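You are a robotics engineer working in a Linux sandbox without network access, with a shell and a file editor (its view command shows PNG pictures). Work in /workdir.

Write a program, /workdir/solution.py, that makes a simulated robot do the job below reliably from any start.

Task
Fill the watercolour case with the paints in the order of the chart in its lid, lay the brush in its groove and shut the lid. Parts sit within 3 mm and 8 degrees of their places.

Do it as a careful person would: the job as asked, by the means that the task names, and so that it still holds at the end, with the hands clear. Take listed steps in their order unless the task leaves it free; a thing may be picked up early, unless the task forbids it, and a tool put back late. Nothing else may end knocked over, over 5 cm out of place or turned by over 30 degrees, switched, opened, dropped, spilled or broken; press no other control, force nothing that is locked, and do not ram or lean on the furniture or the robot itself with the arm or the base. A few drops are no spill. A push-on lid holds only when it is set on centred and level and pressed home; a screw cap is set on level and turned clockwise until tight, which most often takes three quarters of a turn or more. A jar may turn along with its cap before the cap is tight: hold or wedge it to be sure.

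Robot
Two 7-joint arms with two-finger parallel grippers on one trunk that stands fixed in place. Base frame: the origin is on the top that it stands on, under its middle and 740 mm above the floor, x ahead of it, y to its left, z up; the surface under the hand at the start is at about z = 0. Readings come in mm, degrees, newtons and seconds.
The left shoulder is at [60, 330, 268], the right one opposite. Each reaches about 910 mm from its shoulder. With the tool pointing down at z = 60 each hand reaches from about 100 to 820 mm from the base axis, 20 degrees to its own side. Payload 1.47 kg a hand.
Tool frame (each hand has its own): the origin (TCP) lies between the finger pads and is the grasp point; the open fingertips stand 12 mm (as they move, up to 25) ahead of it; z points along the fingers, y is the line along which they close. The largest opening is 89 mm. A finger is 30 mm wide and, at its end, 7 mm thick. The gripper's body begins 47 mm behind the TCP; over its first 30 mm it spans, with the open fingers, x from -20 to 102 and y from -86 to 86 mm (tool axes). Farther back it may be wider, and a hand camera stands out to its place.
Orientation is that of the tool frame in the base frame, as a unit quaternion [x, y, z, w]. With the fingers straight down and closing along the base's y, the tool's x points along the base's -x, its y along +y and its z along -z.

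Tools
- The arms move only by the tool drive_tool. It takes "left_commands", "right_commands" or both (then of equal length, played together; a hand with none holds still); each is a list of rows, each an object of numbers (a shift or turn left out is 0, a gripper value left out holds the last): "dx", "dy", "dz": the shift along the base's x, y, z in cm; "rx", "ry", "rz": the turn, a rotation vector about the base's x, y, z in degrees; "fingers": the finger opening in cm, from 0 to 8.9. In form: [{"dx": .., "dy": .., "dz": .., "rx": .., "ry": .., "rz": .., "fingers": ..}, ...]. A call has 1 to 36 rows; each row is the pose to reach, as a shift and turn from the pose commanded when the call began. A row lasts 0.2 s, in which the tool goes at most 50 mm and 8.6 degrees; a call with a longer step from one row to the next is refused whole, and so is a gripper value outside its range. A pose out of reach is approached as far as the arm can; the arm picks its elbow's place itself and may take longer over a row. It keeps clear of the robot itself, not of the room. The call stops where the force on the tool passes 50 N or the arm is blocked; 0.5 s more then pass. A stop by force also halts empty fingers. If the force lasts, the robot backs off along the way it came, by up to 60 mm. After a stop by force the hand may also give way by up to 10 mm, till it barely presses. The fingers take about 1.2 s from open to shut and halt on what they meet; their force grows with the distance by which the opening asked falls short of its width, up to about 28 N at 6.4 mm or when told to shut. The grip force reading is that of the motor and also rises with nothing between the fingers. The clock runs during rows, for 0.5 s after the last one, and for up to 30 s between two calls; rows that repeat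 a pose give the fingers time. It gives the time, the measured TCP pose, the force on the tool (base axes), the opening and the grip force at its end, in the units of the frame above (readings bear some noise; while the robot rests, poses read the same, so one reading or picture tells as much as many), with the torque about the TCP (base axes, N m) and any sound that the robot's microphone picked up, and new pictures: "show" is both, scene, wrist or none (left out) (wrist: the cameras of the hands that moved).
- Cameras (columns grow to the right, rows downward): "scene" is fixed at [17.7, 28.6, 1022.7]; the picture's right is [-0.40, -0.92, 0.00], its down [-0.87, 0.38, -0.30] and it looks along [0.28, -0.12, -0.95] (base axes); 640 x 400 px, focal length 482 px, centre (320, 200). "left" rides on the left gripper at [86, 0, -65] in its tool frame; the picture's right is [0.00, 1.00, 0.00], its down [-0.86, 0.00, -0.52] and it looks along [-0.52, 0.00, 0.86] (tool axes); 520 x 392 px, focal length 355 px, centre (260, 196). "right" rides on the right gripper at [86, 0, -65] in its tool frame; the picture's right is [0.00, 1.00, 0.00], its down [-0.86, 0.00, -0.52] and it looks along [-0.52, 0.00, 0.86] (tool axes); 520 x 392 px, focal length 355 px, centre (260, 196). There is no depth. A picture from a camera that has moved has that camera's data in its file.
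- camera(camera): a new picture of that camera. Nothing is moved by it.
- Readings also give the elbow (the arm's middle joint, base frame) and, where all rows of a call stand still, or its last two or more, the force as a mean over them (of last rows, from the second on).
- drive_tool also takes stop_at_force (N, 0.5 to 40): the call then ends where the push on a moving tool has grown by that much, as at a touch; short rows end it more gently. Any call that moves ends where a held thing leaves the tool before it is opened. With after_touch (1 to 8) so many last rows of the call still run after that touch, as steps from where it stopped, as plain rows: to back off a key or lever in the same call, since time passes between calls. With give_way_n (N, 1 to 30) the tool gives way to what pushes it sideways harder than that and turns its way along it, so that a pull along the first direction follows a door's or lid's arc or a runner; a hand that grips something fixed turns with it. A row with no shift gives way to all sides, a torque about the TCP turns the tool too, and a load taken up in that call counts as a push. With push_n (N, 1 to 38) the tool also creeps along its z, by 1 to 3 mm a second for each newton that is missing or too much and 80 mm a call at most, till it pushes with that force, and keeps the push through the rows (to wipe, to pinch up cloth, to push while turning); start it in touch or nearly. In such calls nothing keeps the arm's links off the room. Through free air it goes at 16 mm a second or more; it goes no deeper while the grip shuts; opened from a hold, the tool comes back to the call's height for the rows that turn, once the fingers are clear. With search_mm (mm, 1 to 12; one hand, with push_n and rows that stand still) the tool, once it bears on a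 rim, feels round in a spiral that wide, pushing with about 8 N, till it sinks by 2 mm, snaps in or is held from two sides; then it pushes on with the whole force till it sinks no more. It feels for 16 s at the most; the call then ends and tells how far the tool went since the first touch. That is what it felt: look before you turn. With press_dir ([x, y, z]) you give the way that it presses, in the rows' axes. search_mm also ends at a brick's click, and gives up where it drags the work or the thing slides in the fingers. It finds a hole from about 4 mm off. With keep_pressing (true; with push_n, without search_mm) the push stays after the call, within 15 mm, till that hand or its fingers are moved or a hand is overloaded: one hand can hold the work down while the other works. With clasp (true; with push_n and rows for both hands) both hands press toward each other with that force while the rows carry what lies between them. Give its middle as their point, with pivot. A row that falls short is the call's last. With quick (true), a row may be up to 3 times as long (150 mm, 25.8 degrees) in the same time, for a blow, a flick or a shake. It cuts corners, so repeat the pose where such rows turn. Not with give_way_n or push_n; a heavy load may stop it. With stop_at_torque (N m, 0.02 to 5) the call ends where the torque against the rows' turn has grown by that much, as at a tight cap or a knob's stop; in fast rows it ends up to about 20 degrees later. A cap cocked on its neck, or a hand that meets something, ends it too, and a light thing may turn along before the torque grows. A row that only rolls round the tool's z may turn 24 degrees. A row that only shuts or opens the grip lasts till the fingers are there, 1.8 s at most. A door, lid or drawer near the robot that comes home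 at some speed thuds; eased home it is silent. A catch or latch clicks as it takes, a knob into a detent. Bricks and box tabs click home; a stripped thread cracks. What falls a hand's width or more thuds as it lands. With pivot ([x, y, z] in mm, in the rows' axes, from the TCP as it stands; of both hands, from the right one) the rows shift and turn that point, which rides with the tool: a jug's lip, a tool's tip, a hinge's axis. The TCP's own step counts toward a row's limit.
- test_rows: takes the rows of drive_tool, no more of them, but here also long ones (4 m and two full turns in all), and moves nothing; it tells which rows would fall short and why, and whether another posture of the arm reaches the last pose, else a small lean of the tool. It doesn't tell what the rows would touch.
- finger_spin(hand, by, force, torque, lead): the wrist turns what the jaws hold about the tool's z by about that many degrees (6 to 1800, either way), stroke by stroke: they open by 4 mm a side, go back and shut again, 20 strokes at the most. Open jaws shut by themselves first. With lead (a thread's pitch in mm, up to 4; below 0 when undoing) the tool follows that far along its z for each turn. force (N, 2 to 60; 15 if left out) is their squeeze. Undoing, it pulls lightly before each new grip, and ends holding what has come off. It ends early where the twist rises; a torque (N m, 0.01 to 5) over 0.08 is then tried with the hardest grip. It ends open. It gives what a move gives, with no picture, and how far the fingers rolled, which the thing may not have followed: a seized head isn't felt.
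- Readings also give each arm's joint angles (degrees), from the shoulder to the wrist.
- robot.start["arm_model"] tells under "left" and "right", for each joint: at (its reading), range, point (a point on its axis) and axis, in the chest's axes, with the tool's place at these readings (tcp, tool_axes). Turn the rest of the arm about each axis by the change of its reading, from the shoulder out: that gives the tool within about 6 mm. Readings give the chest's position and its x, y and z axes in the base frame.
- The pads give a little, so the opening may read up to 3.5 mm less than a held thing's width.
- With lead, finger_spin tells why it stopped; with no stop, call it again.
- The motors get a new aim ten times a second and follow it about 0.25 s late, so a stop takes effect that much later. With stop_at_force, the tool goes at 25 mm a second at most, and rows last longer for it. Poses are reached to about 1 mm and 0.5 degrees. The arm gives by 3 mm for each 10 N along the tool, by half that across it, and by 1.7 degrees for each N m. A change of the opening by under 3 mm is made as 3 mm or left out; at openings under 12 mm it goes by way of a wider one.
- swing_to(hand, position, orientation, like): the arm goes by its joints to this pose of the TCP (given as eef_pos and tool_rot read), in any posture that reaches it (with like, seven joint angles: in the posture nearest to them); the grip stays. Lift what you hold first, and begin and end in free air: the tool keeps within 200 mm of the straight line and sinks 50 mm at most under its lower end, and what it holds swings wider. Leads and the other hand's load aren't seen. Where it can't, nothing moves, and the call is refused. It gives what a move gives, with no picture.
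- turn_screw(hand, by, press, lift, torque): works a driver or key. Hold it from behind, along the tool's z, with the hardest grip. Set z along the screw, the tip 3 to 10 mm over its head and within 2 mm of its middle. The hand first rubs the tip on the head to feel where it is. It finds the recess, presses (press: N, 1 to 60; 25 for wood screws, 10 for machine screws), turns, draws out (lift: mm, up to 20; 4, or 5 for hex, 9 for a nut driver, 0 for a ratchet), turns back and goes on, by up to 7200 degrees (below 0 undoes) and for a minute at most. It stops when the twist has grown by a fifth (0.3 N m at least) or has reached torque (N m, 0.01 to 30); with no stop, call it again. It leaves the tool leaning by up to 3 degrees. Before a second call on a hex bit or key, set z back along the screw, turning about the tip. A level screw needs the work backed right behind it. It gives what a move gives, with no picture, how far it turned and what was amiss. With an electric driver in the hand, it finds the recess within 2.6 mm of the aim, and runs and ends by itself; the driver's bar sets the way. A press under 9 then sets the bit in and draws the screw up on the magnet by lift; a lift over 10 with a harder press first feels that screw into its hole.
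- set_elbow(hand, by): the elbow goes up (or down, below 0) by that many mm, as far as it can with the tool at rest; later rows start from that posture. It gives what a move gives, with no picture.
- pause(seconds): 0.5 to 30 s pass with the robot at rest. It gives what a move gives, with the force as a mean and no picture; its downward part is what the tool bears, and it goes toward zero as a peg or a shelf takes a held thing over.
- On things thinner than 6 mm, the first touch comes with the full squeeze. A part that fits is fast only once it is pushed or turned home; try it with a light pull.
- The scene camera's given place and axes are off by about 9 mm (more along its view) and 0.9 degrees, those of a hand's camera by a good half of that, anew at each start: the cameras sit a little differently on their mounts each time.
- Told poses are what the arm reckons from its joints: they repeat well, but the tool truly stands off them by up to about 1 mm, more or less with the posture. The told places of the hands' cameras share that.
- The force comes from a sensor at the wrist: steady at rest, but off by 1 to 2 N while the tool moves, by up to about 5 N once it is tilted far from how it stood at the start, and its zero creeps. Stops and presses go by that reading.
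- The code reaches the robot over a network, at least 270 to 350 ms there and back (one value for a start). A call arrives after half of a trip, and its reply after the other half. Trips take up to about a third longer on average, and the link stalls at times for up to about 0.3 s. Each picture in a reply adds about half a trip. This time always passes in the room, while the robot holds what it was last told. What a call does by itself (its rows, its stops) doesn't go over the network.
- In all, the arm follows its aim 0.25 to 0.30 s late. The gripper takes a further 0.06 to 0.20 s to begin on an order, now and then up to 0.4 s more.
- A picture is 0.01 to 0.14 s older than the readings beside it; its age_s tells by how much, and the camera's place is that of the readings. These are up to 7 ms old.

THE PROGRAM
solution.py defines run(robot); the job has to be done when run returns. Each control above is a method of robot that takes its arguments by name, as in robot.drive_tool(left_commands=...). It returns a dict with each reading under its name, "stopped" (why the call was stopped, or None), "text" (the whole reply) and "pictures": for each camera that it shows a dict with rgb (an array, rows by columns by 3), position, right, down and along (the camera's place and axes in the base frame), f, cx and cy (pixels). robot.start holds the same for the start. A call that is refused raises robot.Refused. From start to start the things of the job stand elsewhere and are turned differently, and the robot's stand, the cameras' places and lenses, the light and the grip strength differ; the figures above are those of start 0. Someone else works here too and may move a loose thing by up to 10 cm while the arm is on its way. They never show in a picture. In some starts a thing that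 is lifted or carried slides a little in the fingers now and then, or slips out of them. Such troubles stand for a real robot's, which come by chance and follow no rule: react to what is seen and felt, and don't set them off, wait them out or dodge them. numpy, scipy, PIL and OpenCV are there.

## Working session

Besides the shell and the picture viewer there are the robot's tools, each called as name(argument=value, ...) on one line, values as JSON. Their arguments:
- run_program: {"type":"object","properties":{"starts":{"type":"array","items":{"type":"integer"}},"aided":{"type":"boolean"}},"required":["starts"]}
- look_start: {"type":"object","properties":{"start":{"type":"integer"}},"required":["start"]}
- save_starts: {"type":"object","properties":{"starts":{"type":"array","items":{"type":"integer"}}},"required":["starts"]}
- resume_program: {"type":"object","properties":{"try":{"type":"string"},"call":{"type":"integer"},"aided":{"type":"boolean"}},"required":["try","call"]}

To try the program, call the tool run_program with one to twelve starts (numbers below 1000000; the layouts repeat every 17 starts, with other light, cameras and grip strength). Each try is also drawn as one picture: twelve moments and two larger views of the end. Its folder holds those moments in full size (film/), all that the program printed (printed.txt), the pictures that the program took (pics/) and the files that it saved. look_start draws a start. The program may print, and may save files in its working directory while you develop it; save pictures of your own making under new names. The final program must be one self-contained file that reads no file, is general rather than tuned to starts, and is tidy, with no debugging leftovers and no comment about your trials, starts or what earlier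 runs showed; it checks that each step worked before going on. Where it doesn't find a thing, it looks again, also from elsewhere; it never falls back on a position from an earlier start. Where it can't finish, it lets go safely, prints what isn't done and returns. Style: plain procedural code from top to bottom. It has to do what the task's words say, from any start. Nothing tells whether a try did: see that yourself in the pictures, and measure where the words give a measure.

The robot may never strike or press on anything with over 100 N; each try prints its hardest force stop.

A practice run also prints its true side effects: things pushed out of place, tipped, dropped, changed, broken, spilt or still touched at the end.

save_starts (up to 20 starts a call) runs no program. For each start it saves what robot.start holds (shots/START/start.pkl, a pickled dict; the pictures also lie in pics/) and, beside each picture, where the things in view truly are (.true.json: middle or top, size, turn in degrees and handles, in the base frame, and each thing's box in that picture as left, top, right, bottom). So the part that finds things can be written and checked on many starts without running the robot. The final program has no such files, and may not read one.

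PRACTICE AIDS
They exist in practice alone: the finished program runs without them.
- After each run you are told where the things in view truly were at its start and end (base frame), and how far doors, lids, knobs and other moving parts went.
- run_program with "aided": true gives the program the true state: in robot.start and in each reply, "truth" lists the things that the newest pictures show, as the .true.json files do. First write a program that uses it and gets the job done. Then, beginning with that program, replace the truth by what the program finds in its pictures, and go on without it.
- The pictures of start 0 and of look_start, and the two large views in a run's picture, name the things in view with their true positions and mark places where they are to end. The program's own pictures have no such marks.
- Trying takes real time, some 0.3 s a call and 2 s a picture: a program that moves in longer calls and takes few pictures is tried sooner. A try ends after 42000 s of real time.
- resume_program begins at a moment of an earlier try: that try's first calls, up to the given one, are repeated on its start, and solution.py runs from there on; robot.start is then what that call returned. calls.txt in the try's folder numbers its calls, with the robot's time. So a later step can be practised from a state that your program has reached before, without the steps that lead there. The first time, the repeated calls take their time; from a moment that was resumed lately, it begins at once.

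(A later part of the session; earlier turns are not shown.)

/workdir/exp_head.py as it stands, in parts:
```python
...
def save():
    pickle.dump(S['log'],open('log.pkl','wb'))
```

```bash
cd /workdir && cat > m2.py <<'EOF'
import sys, glob, os
from PIL import Image, ImageDraw
d=sys.argv[1]; lo=int(sys.argv[2]) if len(sys.argv)>2 else 0; hi=int(sys.argv[3]) if len(sys.argv)>3 else 9999
fs=[f for f in sorted(glob.glob(d+'/pics/*.png')) if lo<=int(os.path.basename(f).split('_')[0])<=hi]
W,H=260,196; cols=7
rows=(len(fs)+cols-1)//cols
im=Image.new('RGB',(W*cols,H*rows))
for i,f in enumerate(fs):
    t=Image.open(f).convert('RGB').resize((W,H))
    dr=ImageDraw.Draw(t); dr.rectangle((0,0,90,12),fill=(0,0,0)); dr.text((2,0),os.path.basename(f)[:-4],fill=(255,255,0))
    im.paste(t,(W*(i%cols),H*(i//cols)))
im.save('o.png'); print(len(fs))
EOF
python3 m2.py runs/037_start111 15; head -40 runs/037_start111/calls.txt
```

```text
48
1 0.2 s camera
2 3.8 s drive_tool
3 6.9 s drive_tool
4 8.8 s drive_tool
5 11.0 s drive_tool
6 13.1 s drive_tool
7 14.9 s drive_tool
8 16.9 s drive_tool
9 23.3 s drive_tool
10 25.3 s drive_tool
11 27.0 s swing_to
12 29.0 s drive_tool
13 31.0 s drive_tool
14 33.0 s drive_tool
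15 34.2 s swing_to
16 36.2 s drive_tool
17 38.4 s drive_tool
18 39.6 s swing_to
19 41.6 s drive_tool
20 43.7 s drive_tool
21 44.9 s swing_to
22 46.3 s drive_tool
23 48.3 s drive_tool
24 50.4 s drive_tool
25 52.4 s drive_tool
26 54.4 s drive_tool
27 56.4 s drive_tool
28 58.1 s swing_to
29 60.1 s drive_tool
30 62.1 s drive_tool
31 63.9 s drive_tool
32 65.9 s drive_tool
33 70.4 s drive_tool
34 72.4 s drive_tool
35 73.7 s swing_to
36 75.9 s drive_tool
37 77.1 s swing_to
38 79.7 s drive_tool
39 83.1 s drive_tool
40 85.5 s drive_tool
```

View /workdir/o.png

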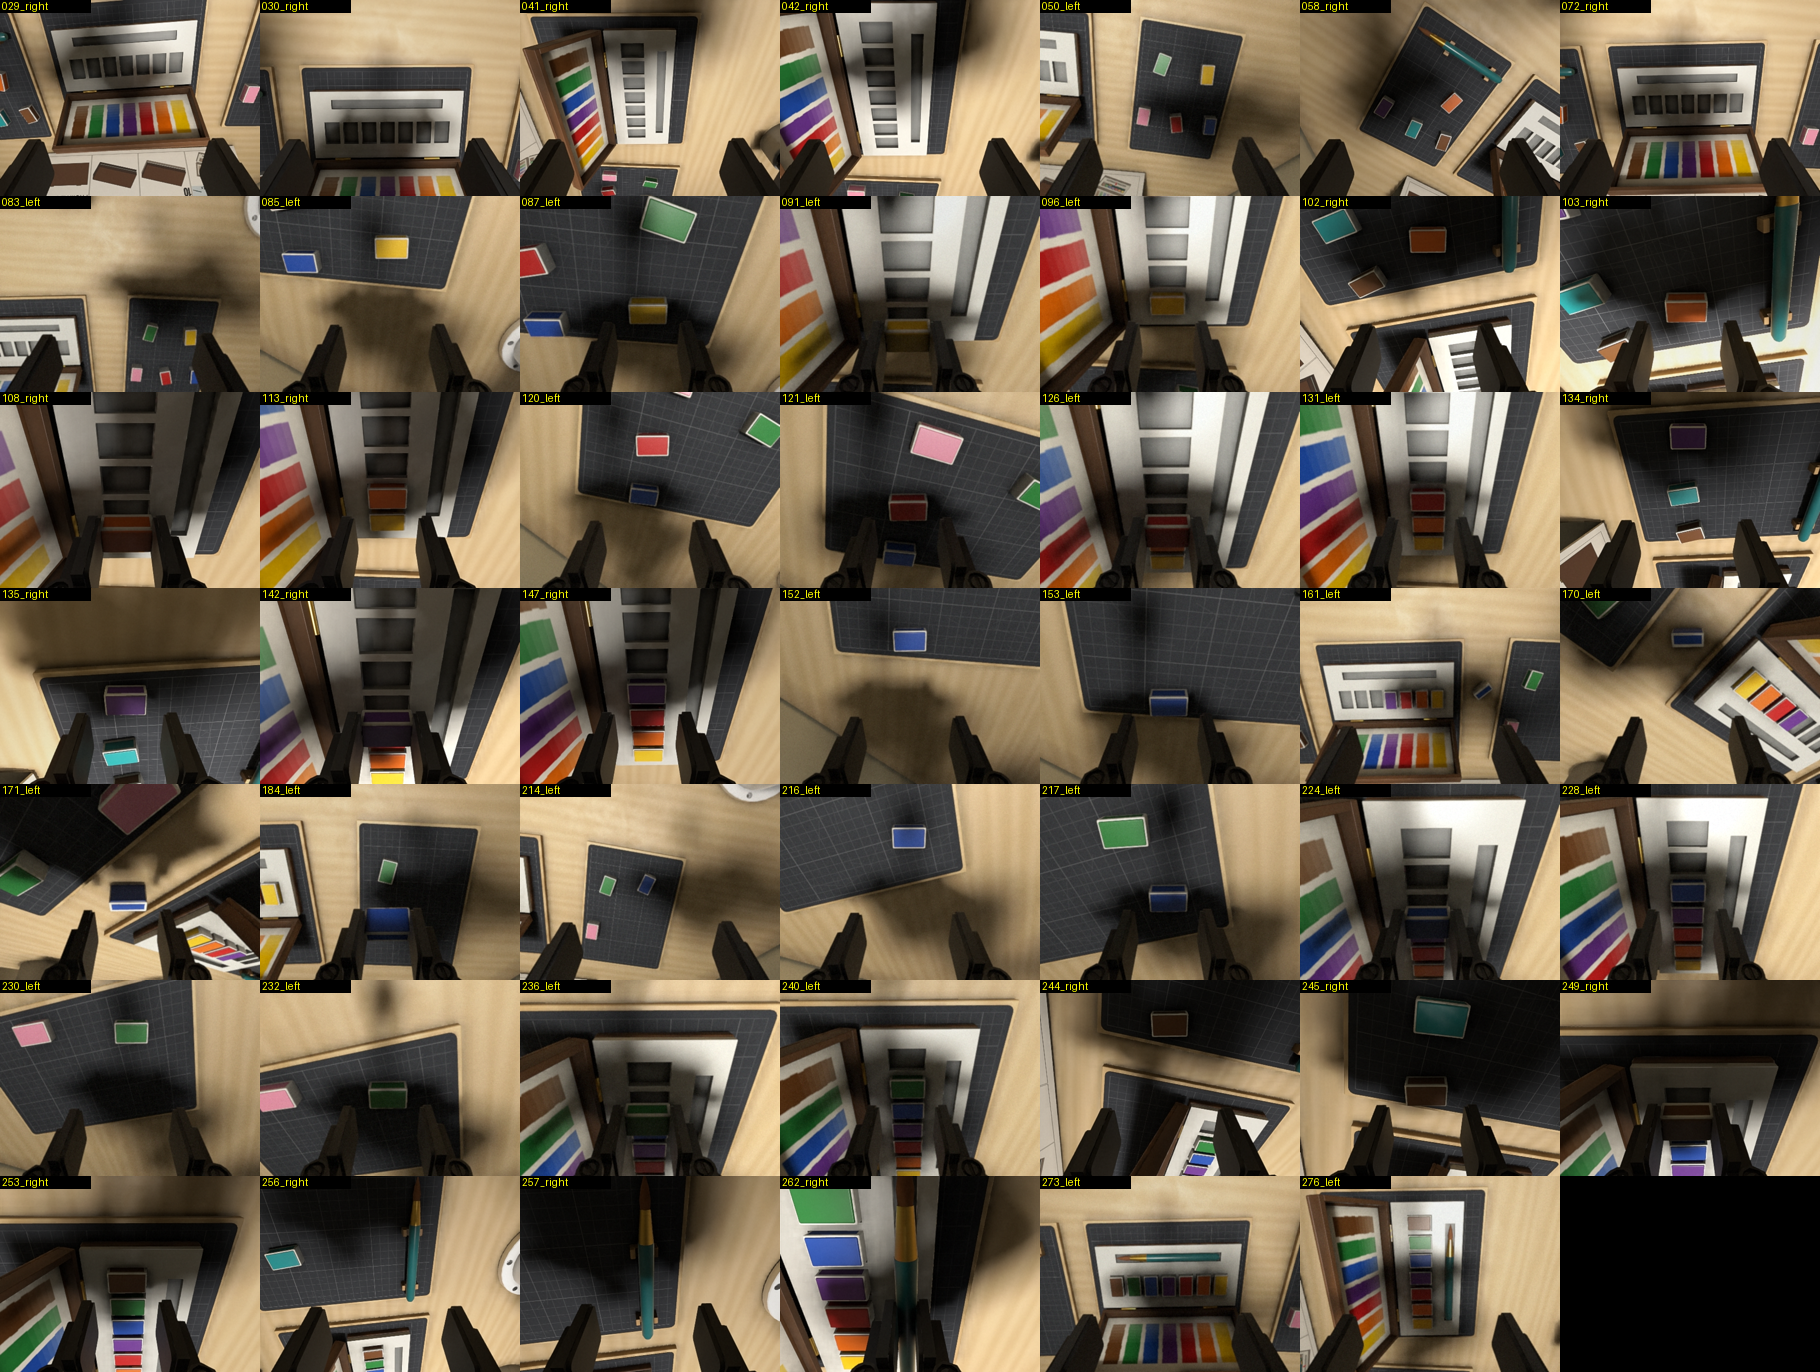

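```bash
cd /workdir && for d in runs/038_start*; do echo $d $(ls $d/pics/*.png | wc -l) $(wc -l < $d/calls.txt) "[$(cat $d/printed.txt | head -5)]"; done; cat m1.py; ls runs/038_start119/pics | head -8; cat runs/038_start119/pics/$(ls runs/038_start119/pics | grep json | tail -1)
```

```text
runs/038_start119 55 204 []
runs/038_start120 50 185 []
runs/038_start121 53 197 []
runs/038_start122 49 186 []
runs/038_start123 51 182 []
runs/038_start204 50 181 []
runs/038_start205 53 186 []
runs/038_start206 51 192 []
runs/038_start207 51 191 []
runs/038_start208 49 177 []
runs/038_start5001 52 194 []
runs/038_start77777 54 196 []
import cv2,glob,sys,numpy as np
ims=[]
for d in sorted(glob.glob('runs/%s_start*'%sys.argv[1])):
    ps=sorted(p for p in glob.glob(d+'/pics/*.png') if 'scene' not in p)
    im=cv2.imread(ps[-2]); cv2.putText(im,d.split('start')[1],(5,25),0,0.9,(0,255,255),2); ims.append(im)
while len(ims)%4: ims.append(ims[0]*0)
cv2.imwrite('o.png',np.vstack([np.hstack(ims[i:i+4]) for i in range(0,len(ims),4)]))
000_left.json
000_left.png
000_right.json
000_right.png
000_scene.json
000_scene.png
001_scene.json
001_scene.png
{"position": [306.8, -199.1, 271.0], "right": [-0.9984, -0.0549, 0.0008], "down": [-0.0515, 0.9426, 0.3297], "along": [-0.0189, 0.3291, -0.9441], "f": 355.2, "cx": 260.0, "cy": 196.0, "age_s": 0.029}
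```

```bash
cd /workdir && for s in 037_start107 037_start109 037_start110 037_start115 037_start118 038_start119; do python3 m2.py runs/$s 43; cp o.png o_$s.png; done; for d in runs/037_start* runs/038_start*; do echo $d $(ls $d/pics/*.png | xargs -n1 basename | sed 's/_left.png/L/; s/_right.png/R/; s/_scene.png/S/' | tail -n +13 | tr '\n' ' '); done
```

```text
40
43
46
44
40
44
runs/037_start107 039R 049L 057R 071R 081L 084L 085L 090L 095L 101R 102R 107R 112R 121L 122L 127L 131L 135L 138R 139R 144R 149R 157L 158L 162L 167L 168L 169L 174L 178L 181R 182R 188R 192R 195R 199R 200R 202R 207R 219L 222L
runs/037_start108 044R 052L 060R 074R 083L 084L 089L 094L 098R 099R 107R 111R 117L 119L 123L 127L 130L 135L 138R 140R 145R 150R 156L 157L 161L 166L 167L 168L 173L 177L 181R 182R 187R 192R 196R 197R 203R 215L 218L
runs/037_start109 037R 047L 054R 069R 080L 082L 084L 088L 094L 106L 108L 109L 114L 119L 125R 126R 133R 138R 145L 147L 151L 156L 158R 159R 165R 168R 173R 180L 182L 186L 191L 192L 193L 197L 202L 204R 205R 212R 216R 219R 221R 226R 240L 243L
runs/037_start110 042R 054L 061R 075R 084L 085L 090L 095L 101R 102R 110R 113R 118R 125L 126L 130L 133L 134L 139L 142L 146L 147L 152L 156L 160R 161R 166R 171R 180L 181L 185L 190L 191L 192L 197L 201L 203R 205R 211R 214R 218R 222R 225R 226R 232R 246L 249L
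runs/037_start111 042R 050L 058R 072R 083L 085L 087L 091L 096L 102R 103R 108R 113R 120L 121L 126L 131L 134R 135R 142R 147R 152L 153L 161L 170L 171L 184L 214L 216L 217L 224L 228L 230L 232L 236L 240L 244R 245R 249R 253R 256R 257R 262R 273L 276L
runs/037_start112 038R 046L 054R 068R 078L 081L 082L 087L 092L 098R 100R 107R 111R 117L 119L 123L 128L 132R 133R 139R 143R 149L 150L 154L 159L 160L 161L 166L 170L 174R 175R 181R 186R 189R 190R 196R 208L 211L
runs/037_start113 046R 053L 061R 075R 085L 088L 089L 091L 092L 097L 102L 108R 109R 113R 118R 125L 126L 131L 136L 139R 140R 147R 152R 156L 157L 163L 168L 170L 171L 175L 180L 183R 185R 189R 193R 196R 197R 201R 211L 215L
runs/037_start114 037R 048L 056R 070R 081L 083L 085L 089L 094L 100R 102R 106R 110R 115R 122L 123L 128L 132L 136R 137R 144R 149R 153L 154L 159L 164L 165L 166L 170L 175L 178R 180R 184R 189R 191R 192R 197R 207L 211L
runs/037_start115 045R 056L 064R 078R 088L 090L 094L 099L 103R 104R 111R 116R 123L 124L 129L 132L 136L 142L 144R 145R 151R 154R 159R 165L 166L 167L 168L 172L 176L 180L 182L 184L 188L 192L 196R 197R 203R 207R 211R 212R 218R 233L 236L
runs/037_start116 038R 046L 054R 068R 078L 081L 082L 087L 092L 098R 100R 104R 109R 116L 117L 122L 127L 130R 131R 137R 142R 148L 149L 153L 158L 159L 160L 165L 169L 173R 174R 180R 185R 188R 189R 195R 207L 210L
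runs/037_start117 024R 037L 059R 061R 071L 073L 078L 083L 089R 090R 099R 104R 110L 111L 116L 121L 125R 127R 136R 141R 146L 148L 152L 157L 161L 162L 167L 171L 177R 178R 186R 190R 192R 193R 199R 208R 213R
runs/037_start118 030R 046L 068R 070R 080L 082L 083L 089L 094L 100R 101R 106R 111R 116L 117L 123L 127L 132R 133R 138R 141R 146R 156L 157L 163L 167L 172L 173L 179L 183L 187R 188R 192R 196R 199R 203R 204R 205R 210R 225R 233R
runs/038_start119 044R 055L 063R 077R 087L 090L 091L 096L 101L 107R 109R 113R 117R 120R 126R 133L 134L 139L 143L 147R 148R 154R 157R 162R 167L 169L 173L 178L 179L 180L 184L 189L 192R 193R 198R 201R 204R 210R 212R 213R 219R 229L 232L
runs/038_start120 040R 047L 055R 069R 080L 082L 084L 088L 093L 099R 101R 105R 110R 117L 118L 123L 128L 131R 132R 140R 144R 149L 150L 156L 160L 162L 164L 168L 173L 176R 177R 182R 186R 188R 190R 194R 205L 208L
runs/038_start121 044R 052L 060R 074R 084L 087L 088L 093L 098L 104R 105R 107R 108R 113R 117R 124L 126L 130L 134L 138L 143R 144R 149R 153R 159L 160L 166L 170L 173L 174L 181L 185L 191R 192R 196R 201R 203R 204R 208R 219L 223L
runs/038_start122 041R 049L 057R 071R 080L 081L 086L 091L 097R 099R 106R 111R 117L 118L 122L 127L 131R 132R 138R 142R 148L 149L 153L 158L 159L 160L 165L 169L 173R 174R 181R 185R 188R 189R 195R 207L 211L
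runs/038_start123 037R 044L 052R 066R 075L 076L 081L 086L 092R 094R 098R 103R 110L 112L 116L 121L 125R 126R 133R 136R 140R 144R 149L 150L 154L 159L 160L 161L 166L 170L 174R 175R 180R 184R 186R 187R 193R 203L 206L
runs/038_start204 038R 046L 054R 068R 079L 081L 083L 087L 092L 098R 100R 104R 109R 116L 117L 122L 127L 130R 131R 137R 142R 148L 149L 153L 158L 159L 160L 165L 169L 173R 174R 178R 183R 185R 186R 192R 202L 205L
runs/038_start205 040R 047L 056R 070R 081L 083L 085L 089L 094L 100R 102R 106R 111R 118L 119L 124L 129L 132R 133R 140R 145R 150L 151L 152L 153L 154L 159L 163L 166L 167L 171L 176L 179R 180R 185R 189R 191R 193R 197R 207L 210L
runs/038_start206 039R 047L 055R 069R 079L 082L 083L 088L 093L 099R 101R 105R 110R 117L 118L 123L 128L 132R 134R 138R 143R 149L 150L 155L 159L 163L 166L 167L 173L 178L 184R 185R 189R 194R 196R 197R 201R 213L 216L
runs/038_start207 040R 048L 057R 071R 081L 084L 085L 090L 095L 101R 103R 110R 114R 120L 122L 126L 131L 135R 136R 143R 147R 151L 152L 156L 161L 162L 163L 168L 172L 176R 177R 184R 187R 192R 195R 196R 202R 214L 217L
runs/038_start208 037R 045L 053R 067R 076L 077L 082L 087L 093R 095R 099R 104R 111L 113L 117L 122L 126R 127R 134R 138R 143L 144L 149L 153L 154L 156L 160L 165L 168R 169R 174R 178R 180R 182R 187R 197L 201L
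runs/038_start5001 039R 047L 055R 069R 079L 082L 083L 088L 093L 099R 101R 108R 111R 116R 122L 123L 127L 132L 136R 137R 144R 148R 153L 154L 158L 163L 164L 165L 170L 174L 178R 179R 185R 189R 193R 196R 198R 203R 215L 219L
runs/038_start77777 042R 049L 057R 071R 082L 084L 086L 090L 095L 101R 103R 107R 112R 119L 120L 125L 130L 134R 136R 140R 145R 151L 152L 157L 162L 164L 165L 168L 170L 171L 177L 181L 186R 187R 191R 195R 199R 201R 202R 207R 218L 221L
```

View /workdir/o_037_start109.png

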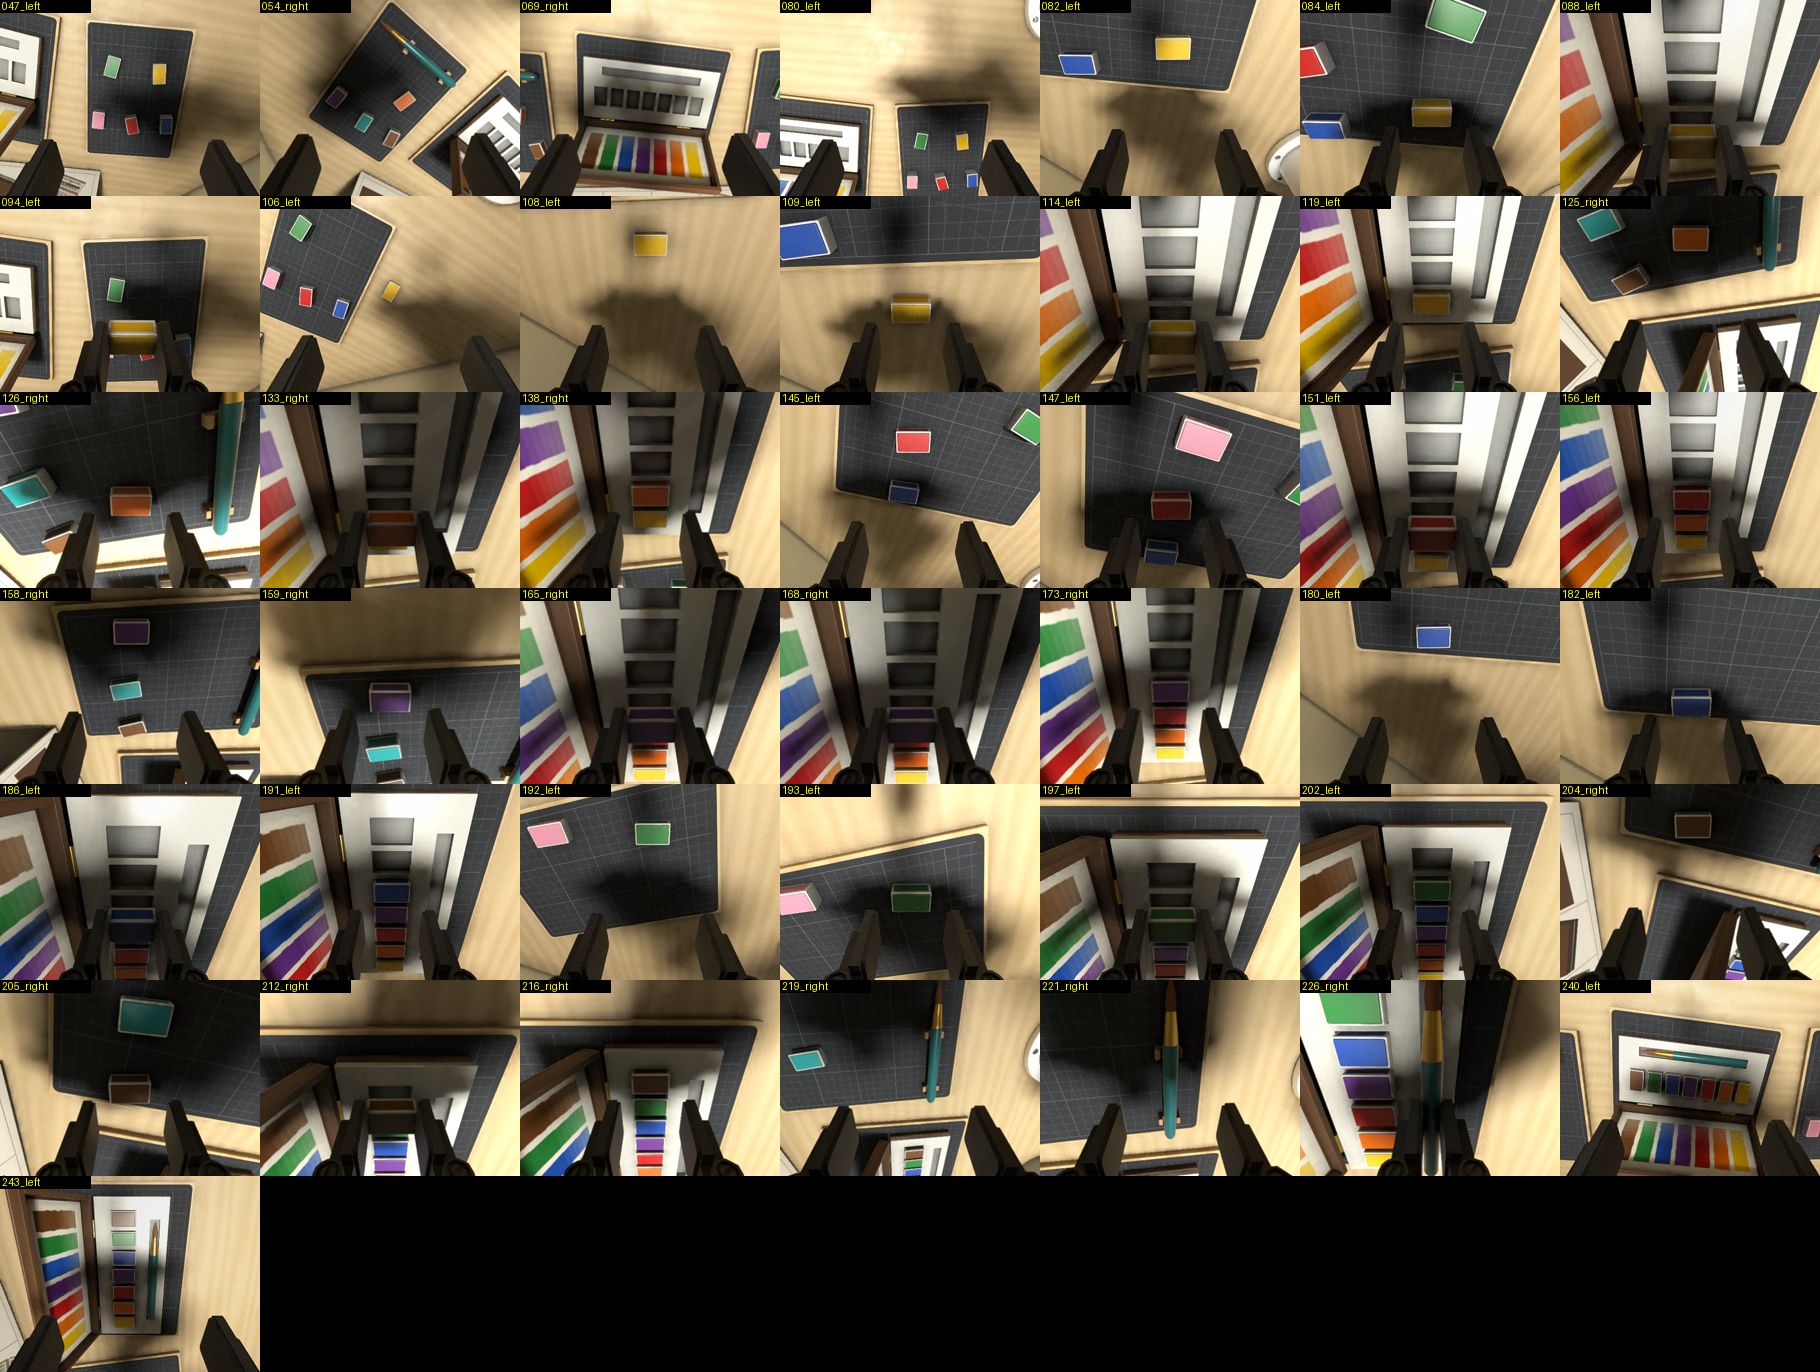

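View /workdir/o_037_start110.png

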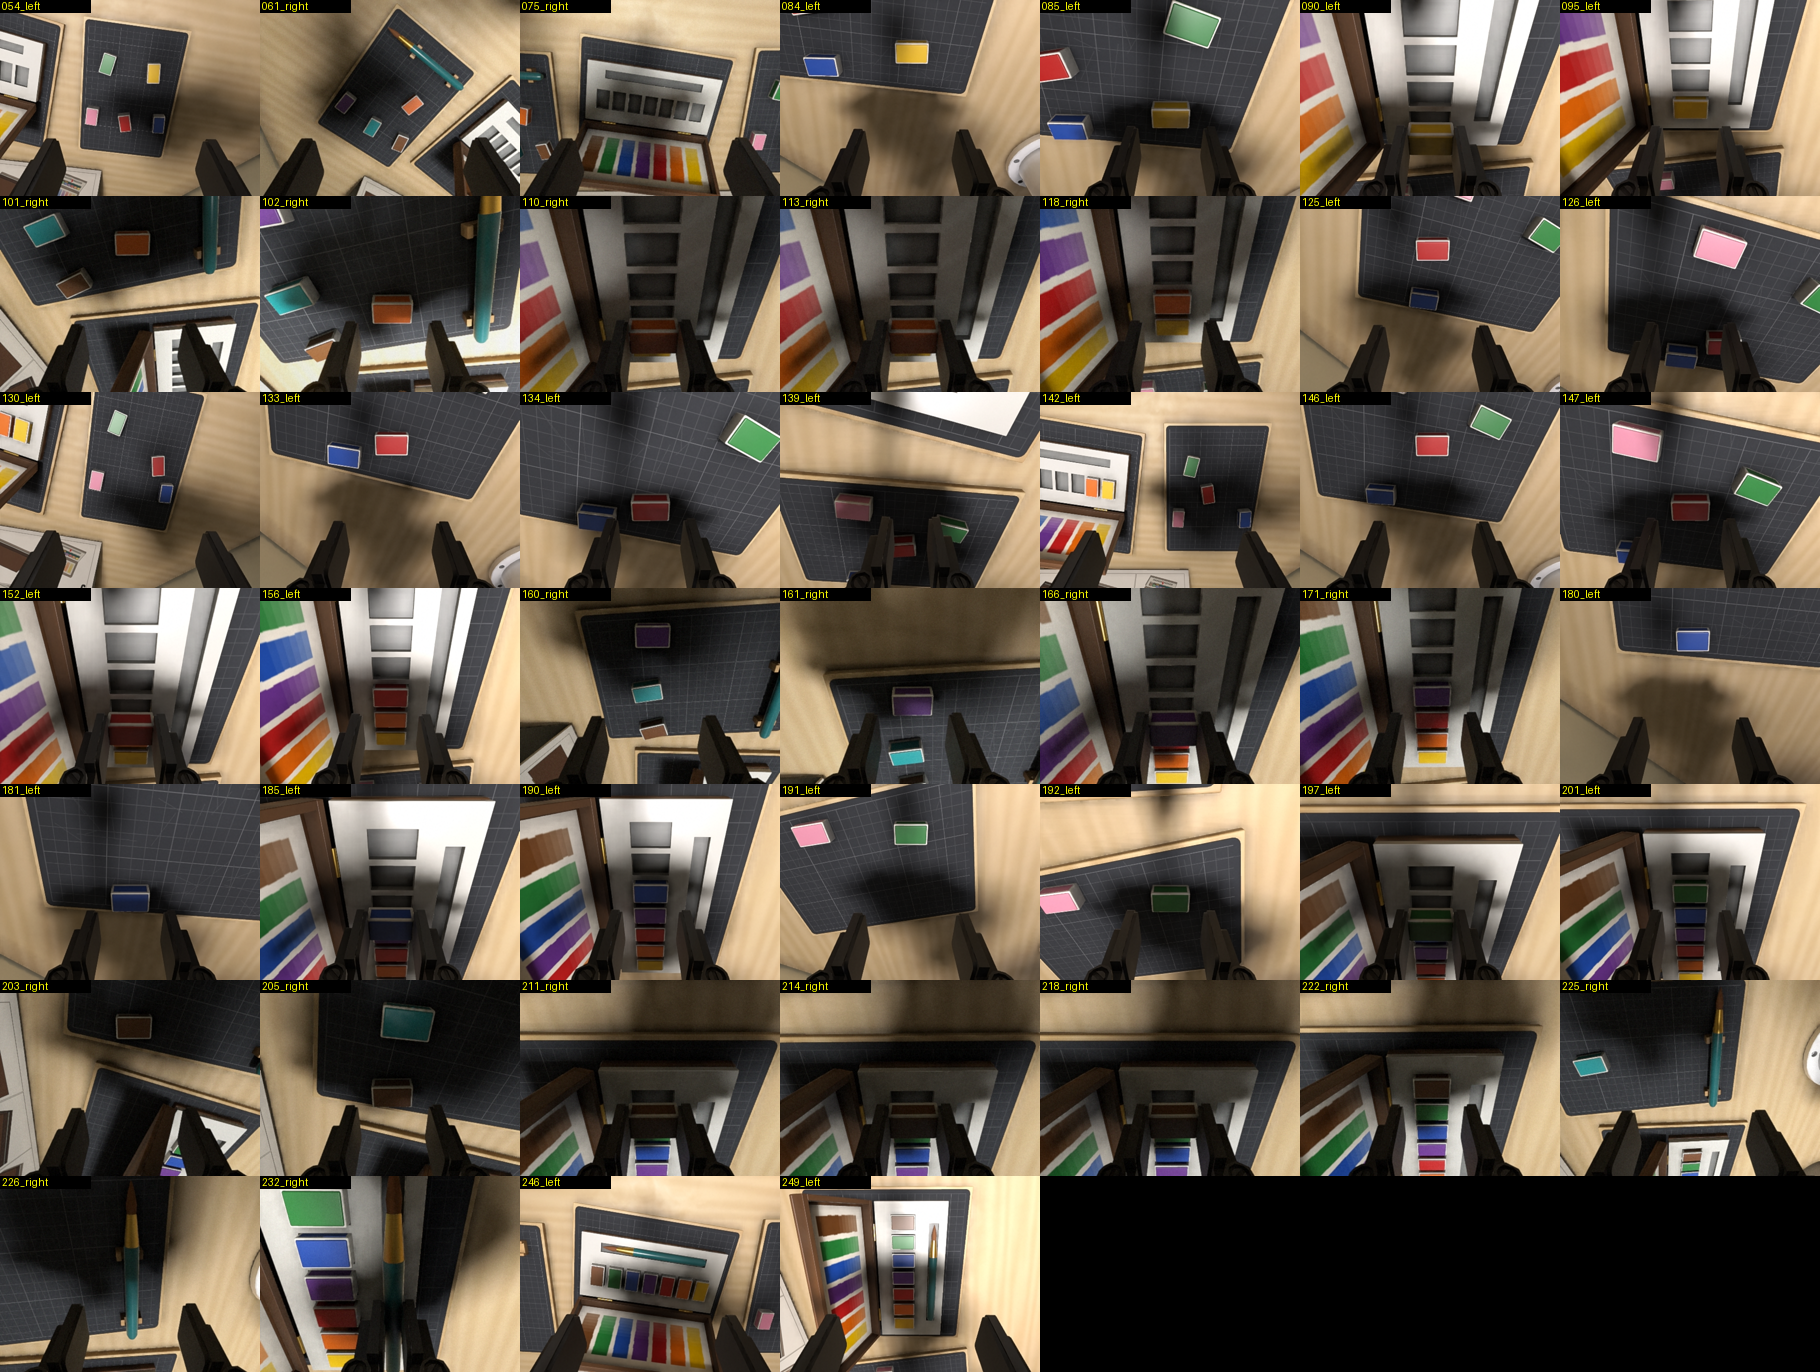

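View /workdir/o_038_start119.png

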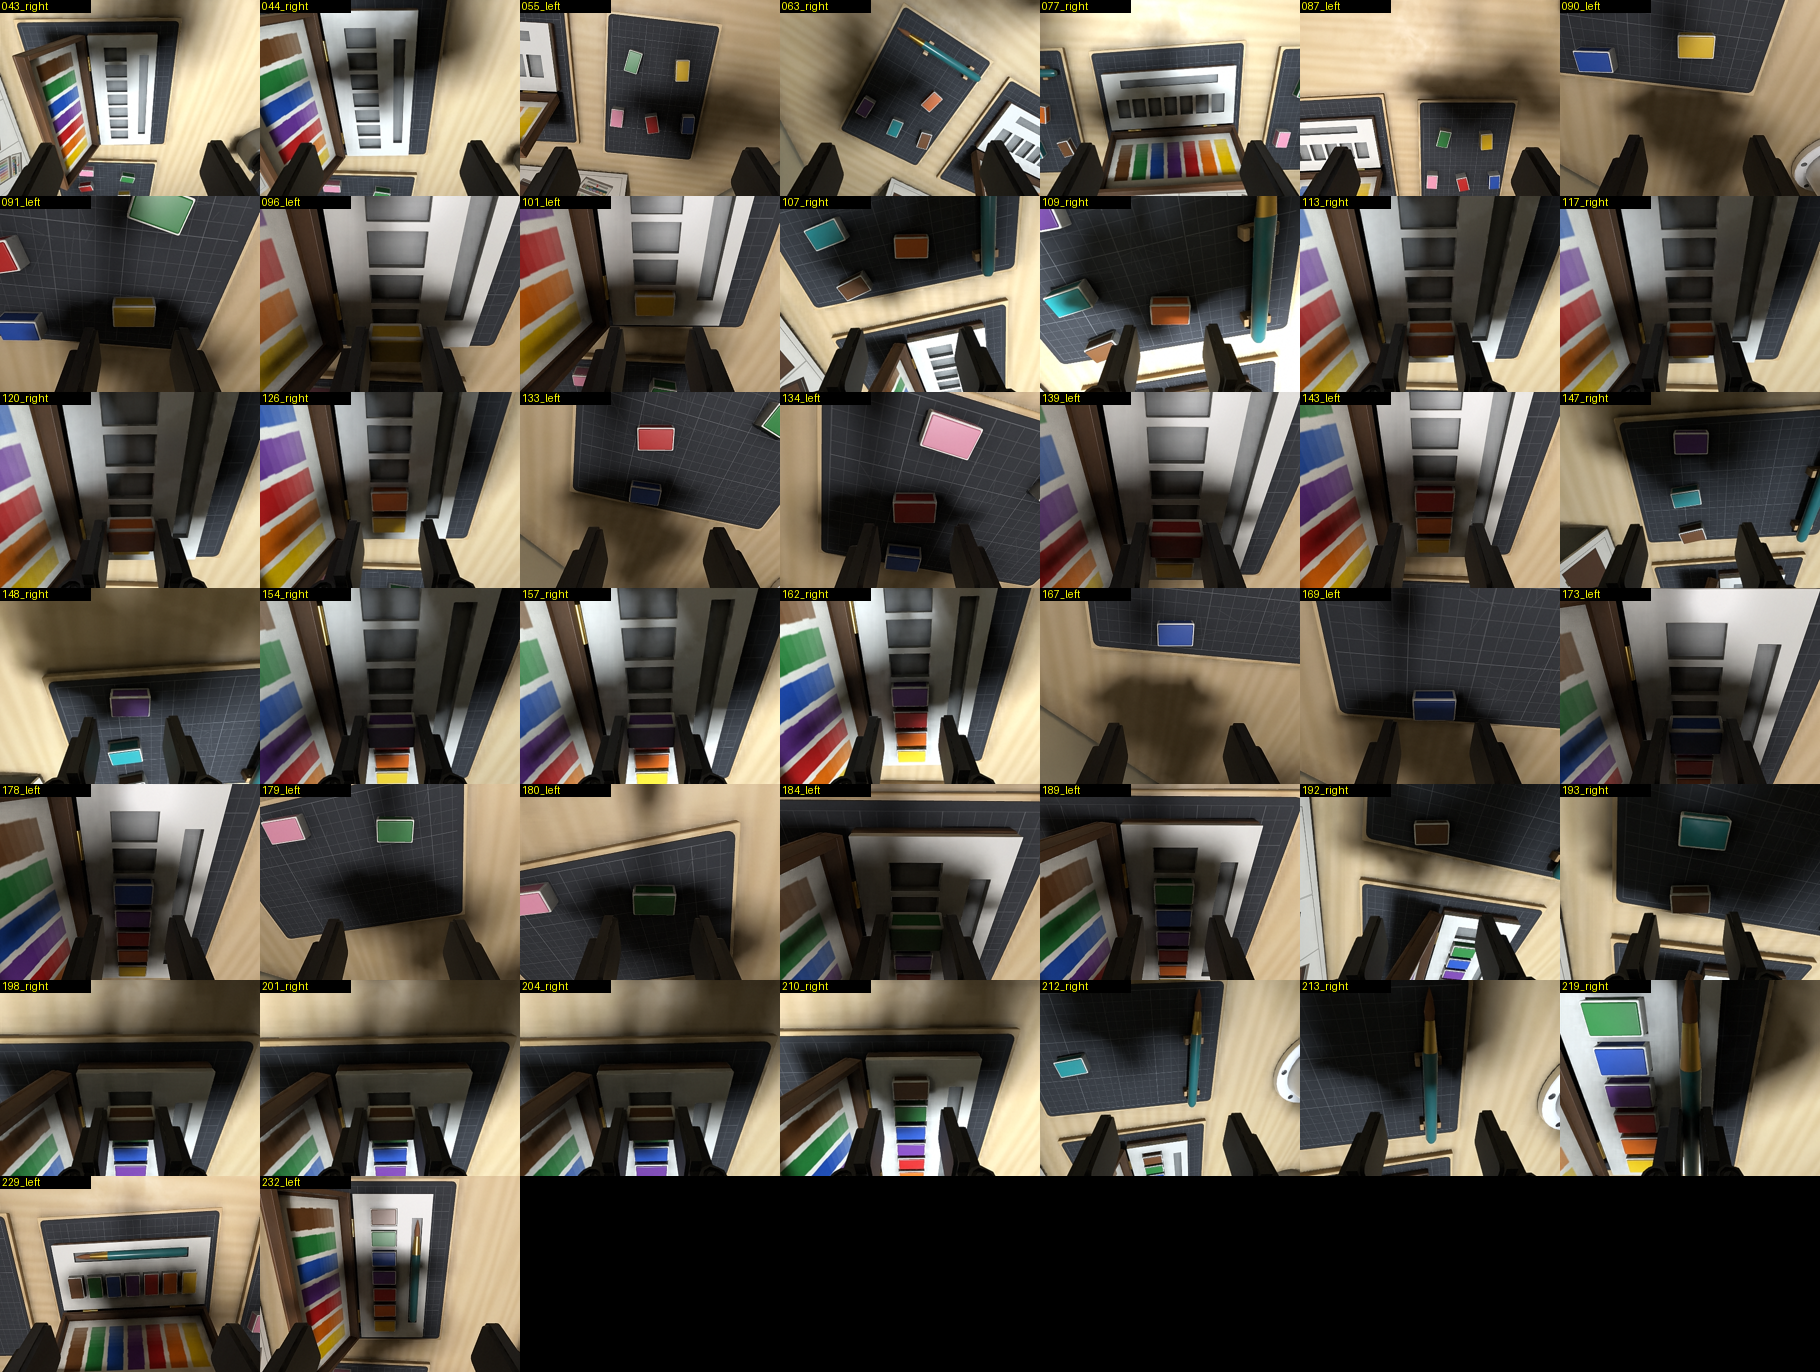

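```bash
cd /workdir && cat > m3.py <<'EOF'
import glob, os
from PIL import Image, ImageDraw
sel=[('037_start113',88,102),('037_start115',165,180),('037_start118',203,225),('038_start121',104,117),('038_start205',150,163),('038_start77777',164,181),('037_start117',192,213)]
W,H=260,196
im=Image.new('RGB',(W*7,H*len(sel)))
for r,(d,lo,hi) in enumerate(sel):
    fs=[f for f in sorted(glob.glob('runs/'+d+'/pics/*.png')) if lo<=int(os.path.basename(f).split('_')[0])<=hi]
    for i,f in enumerate(fs[:7]):
        t=Image.open(f).convert('RGB').resize((W,H))
        dr=ImageDraw.Draw(t); dr.rectangle((0,0,130,12),fill=(0,0,0)); dr.text((2,0),d[9:]+' '+os.path.basename(f)[:-4],fill=(255,255,0))
        im.paste(t,(W*i,H*r))
im.save('o3.png')
EOF
python3 m3.py; python3 m1.py 038
```

```text
(no output)
```

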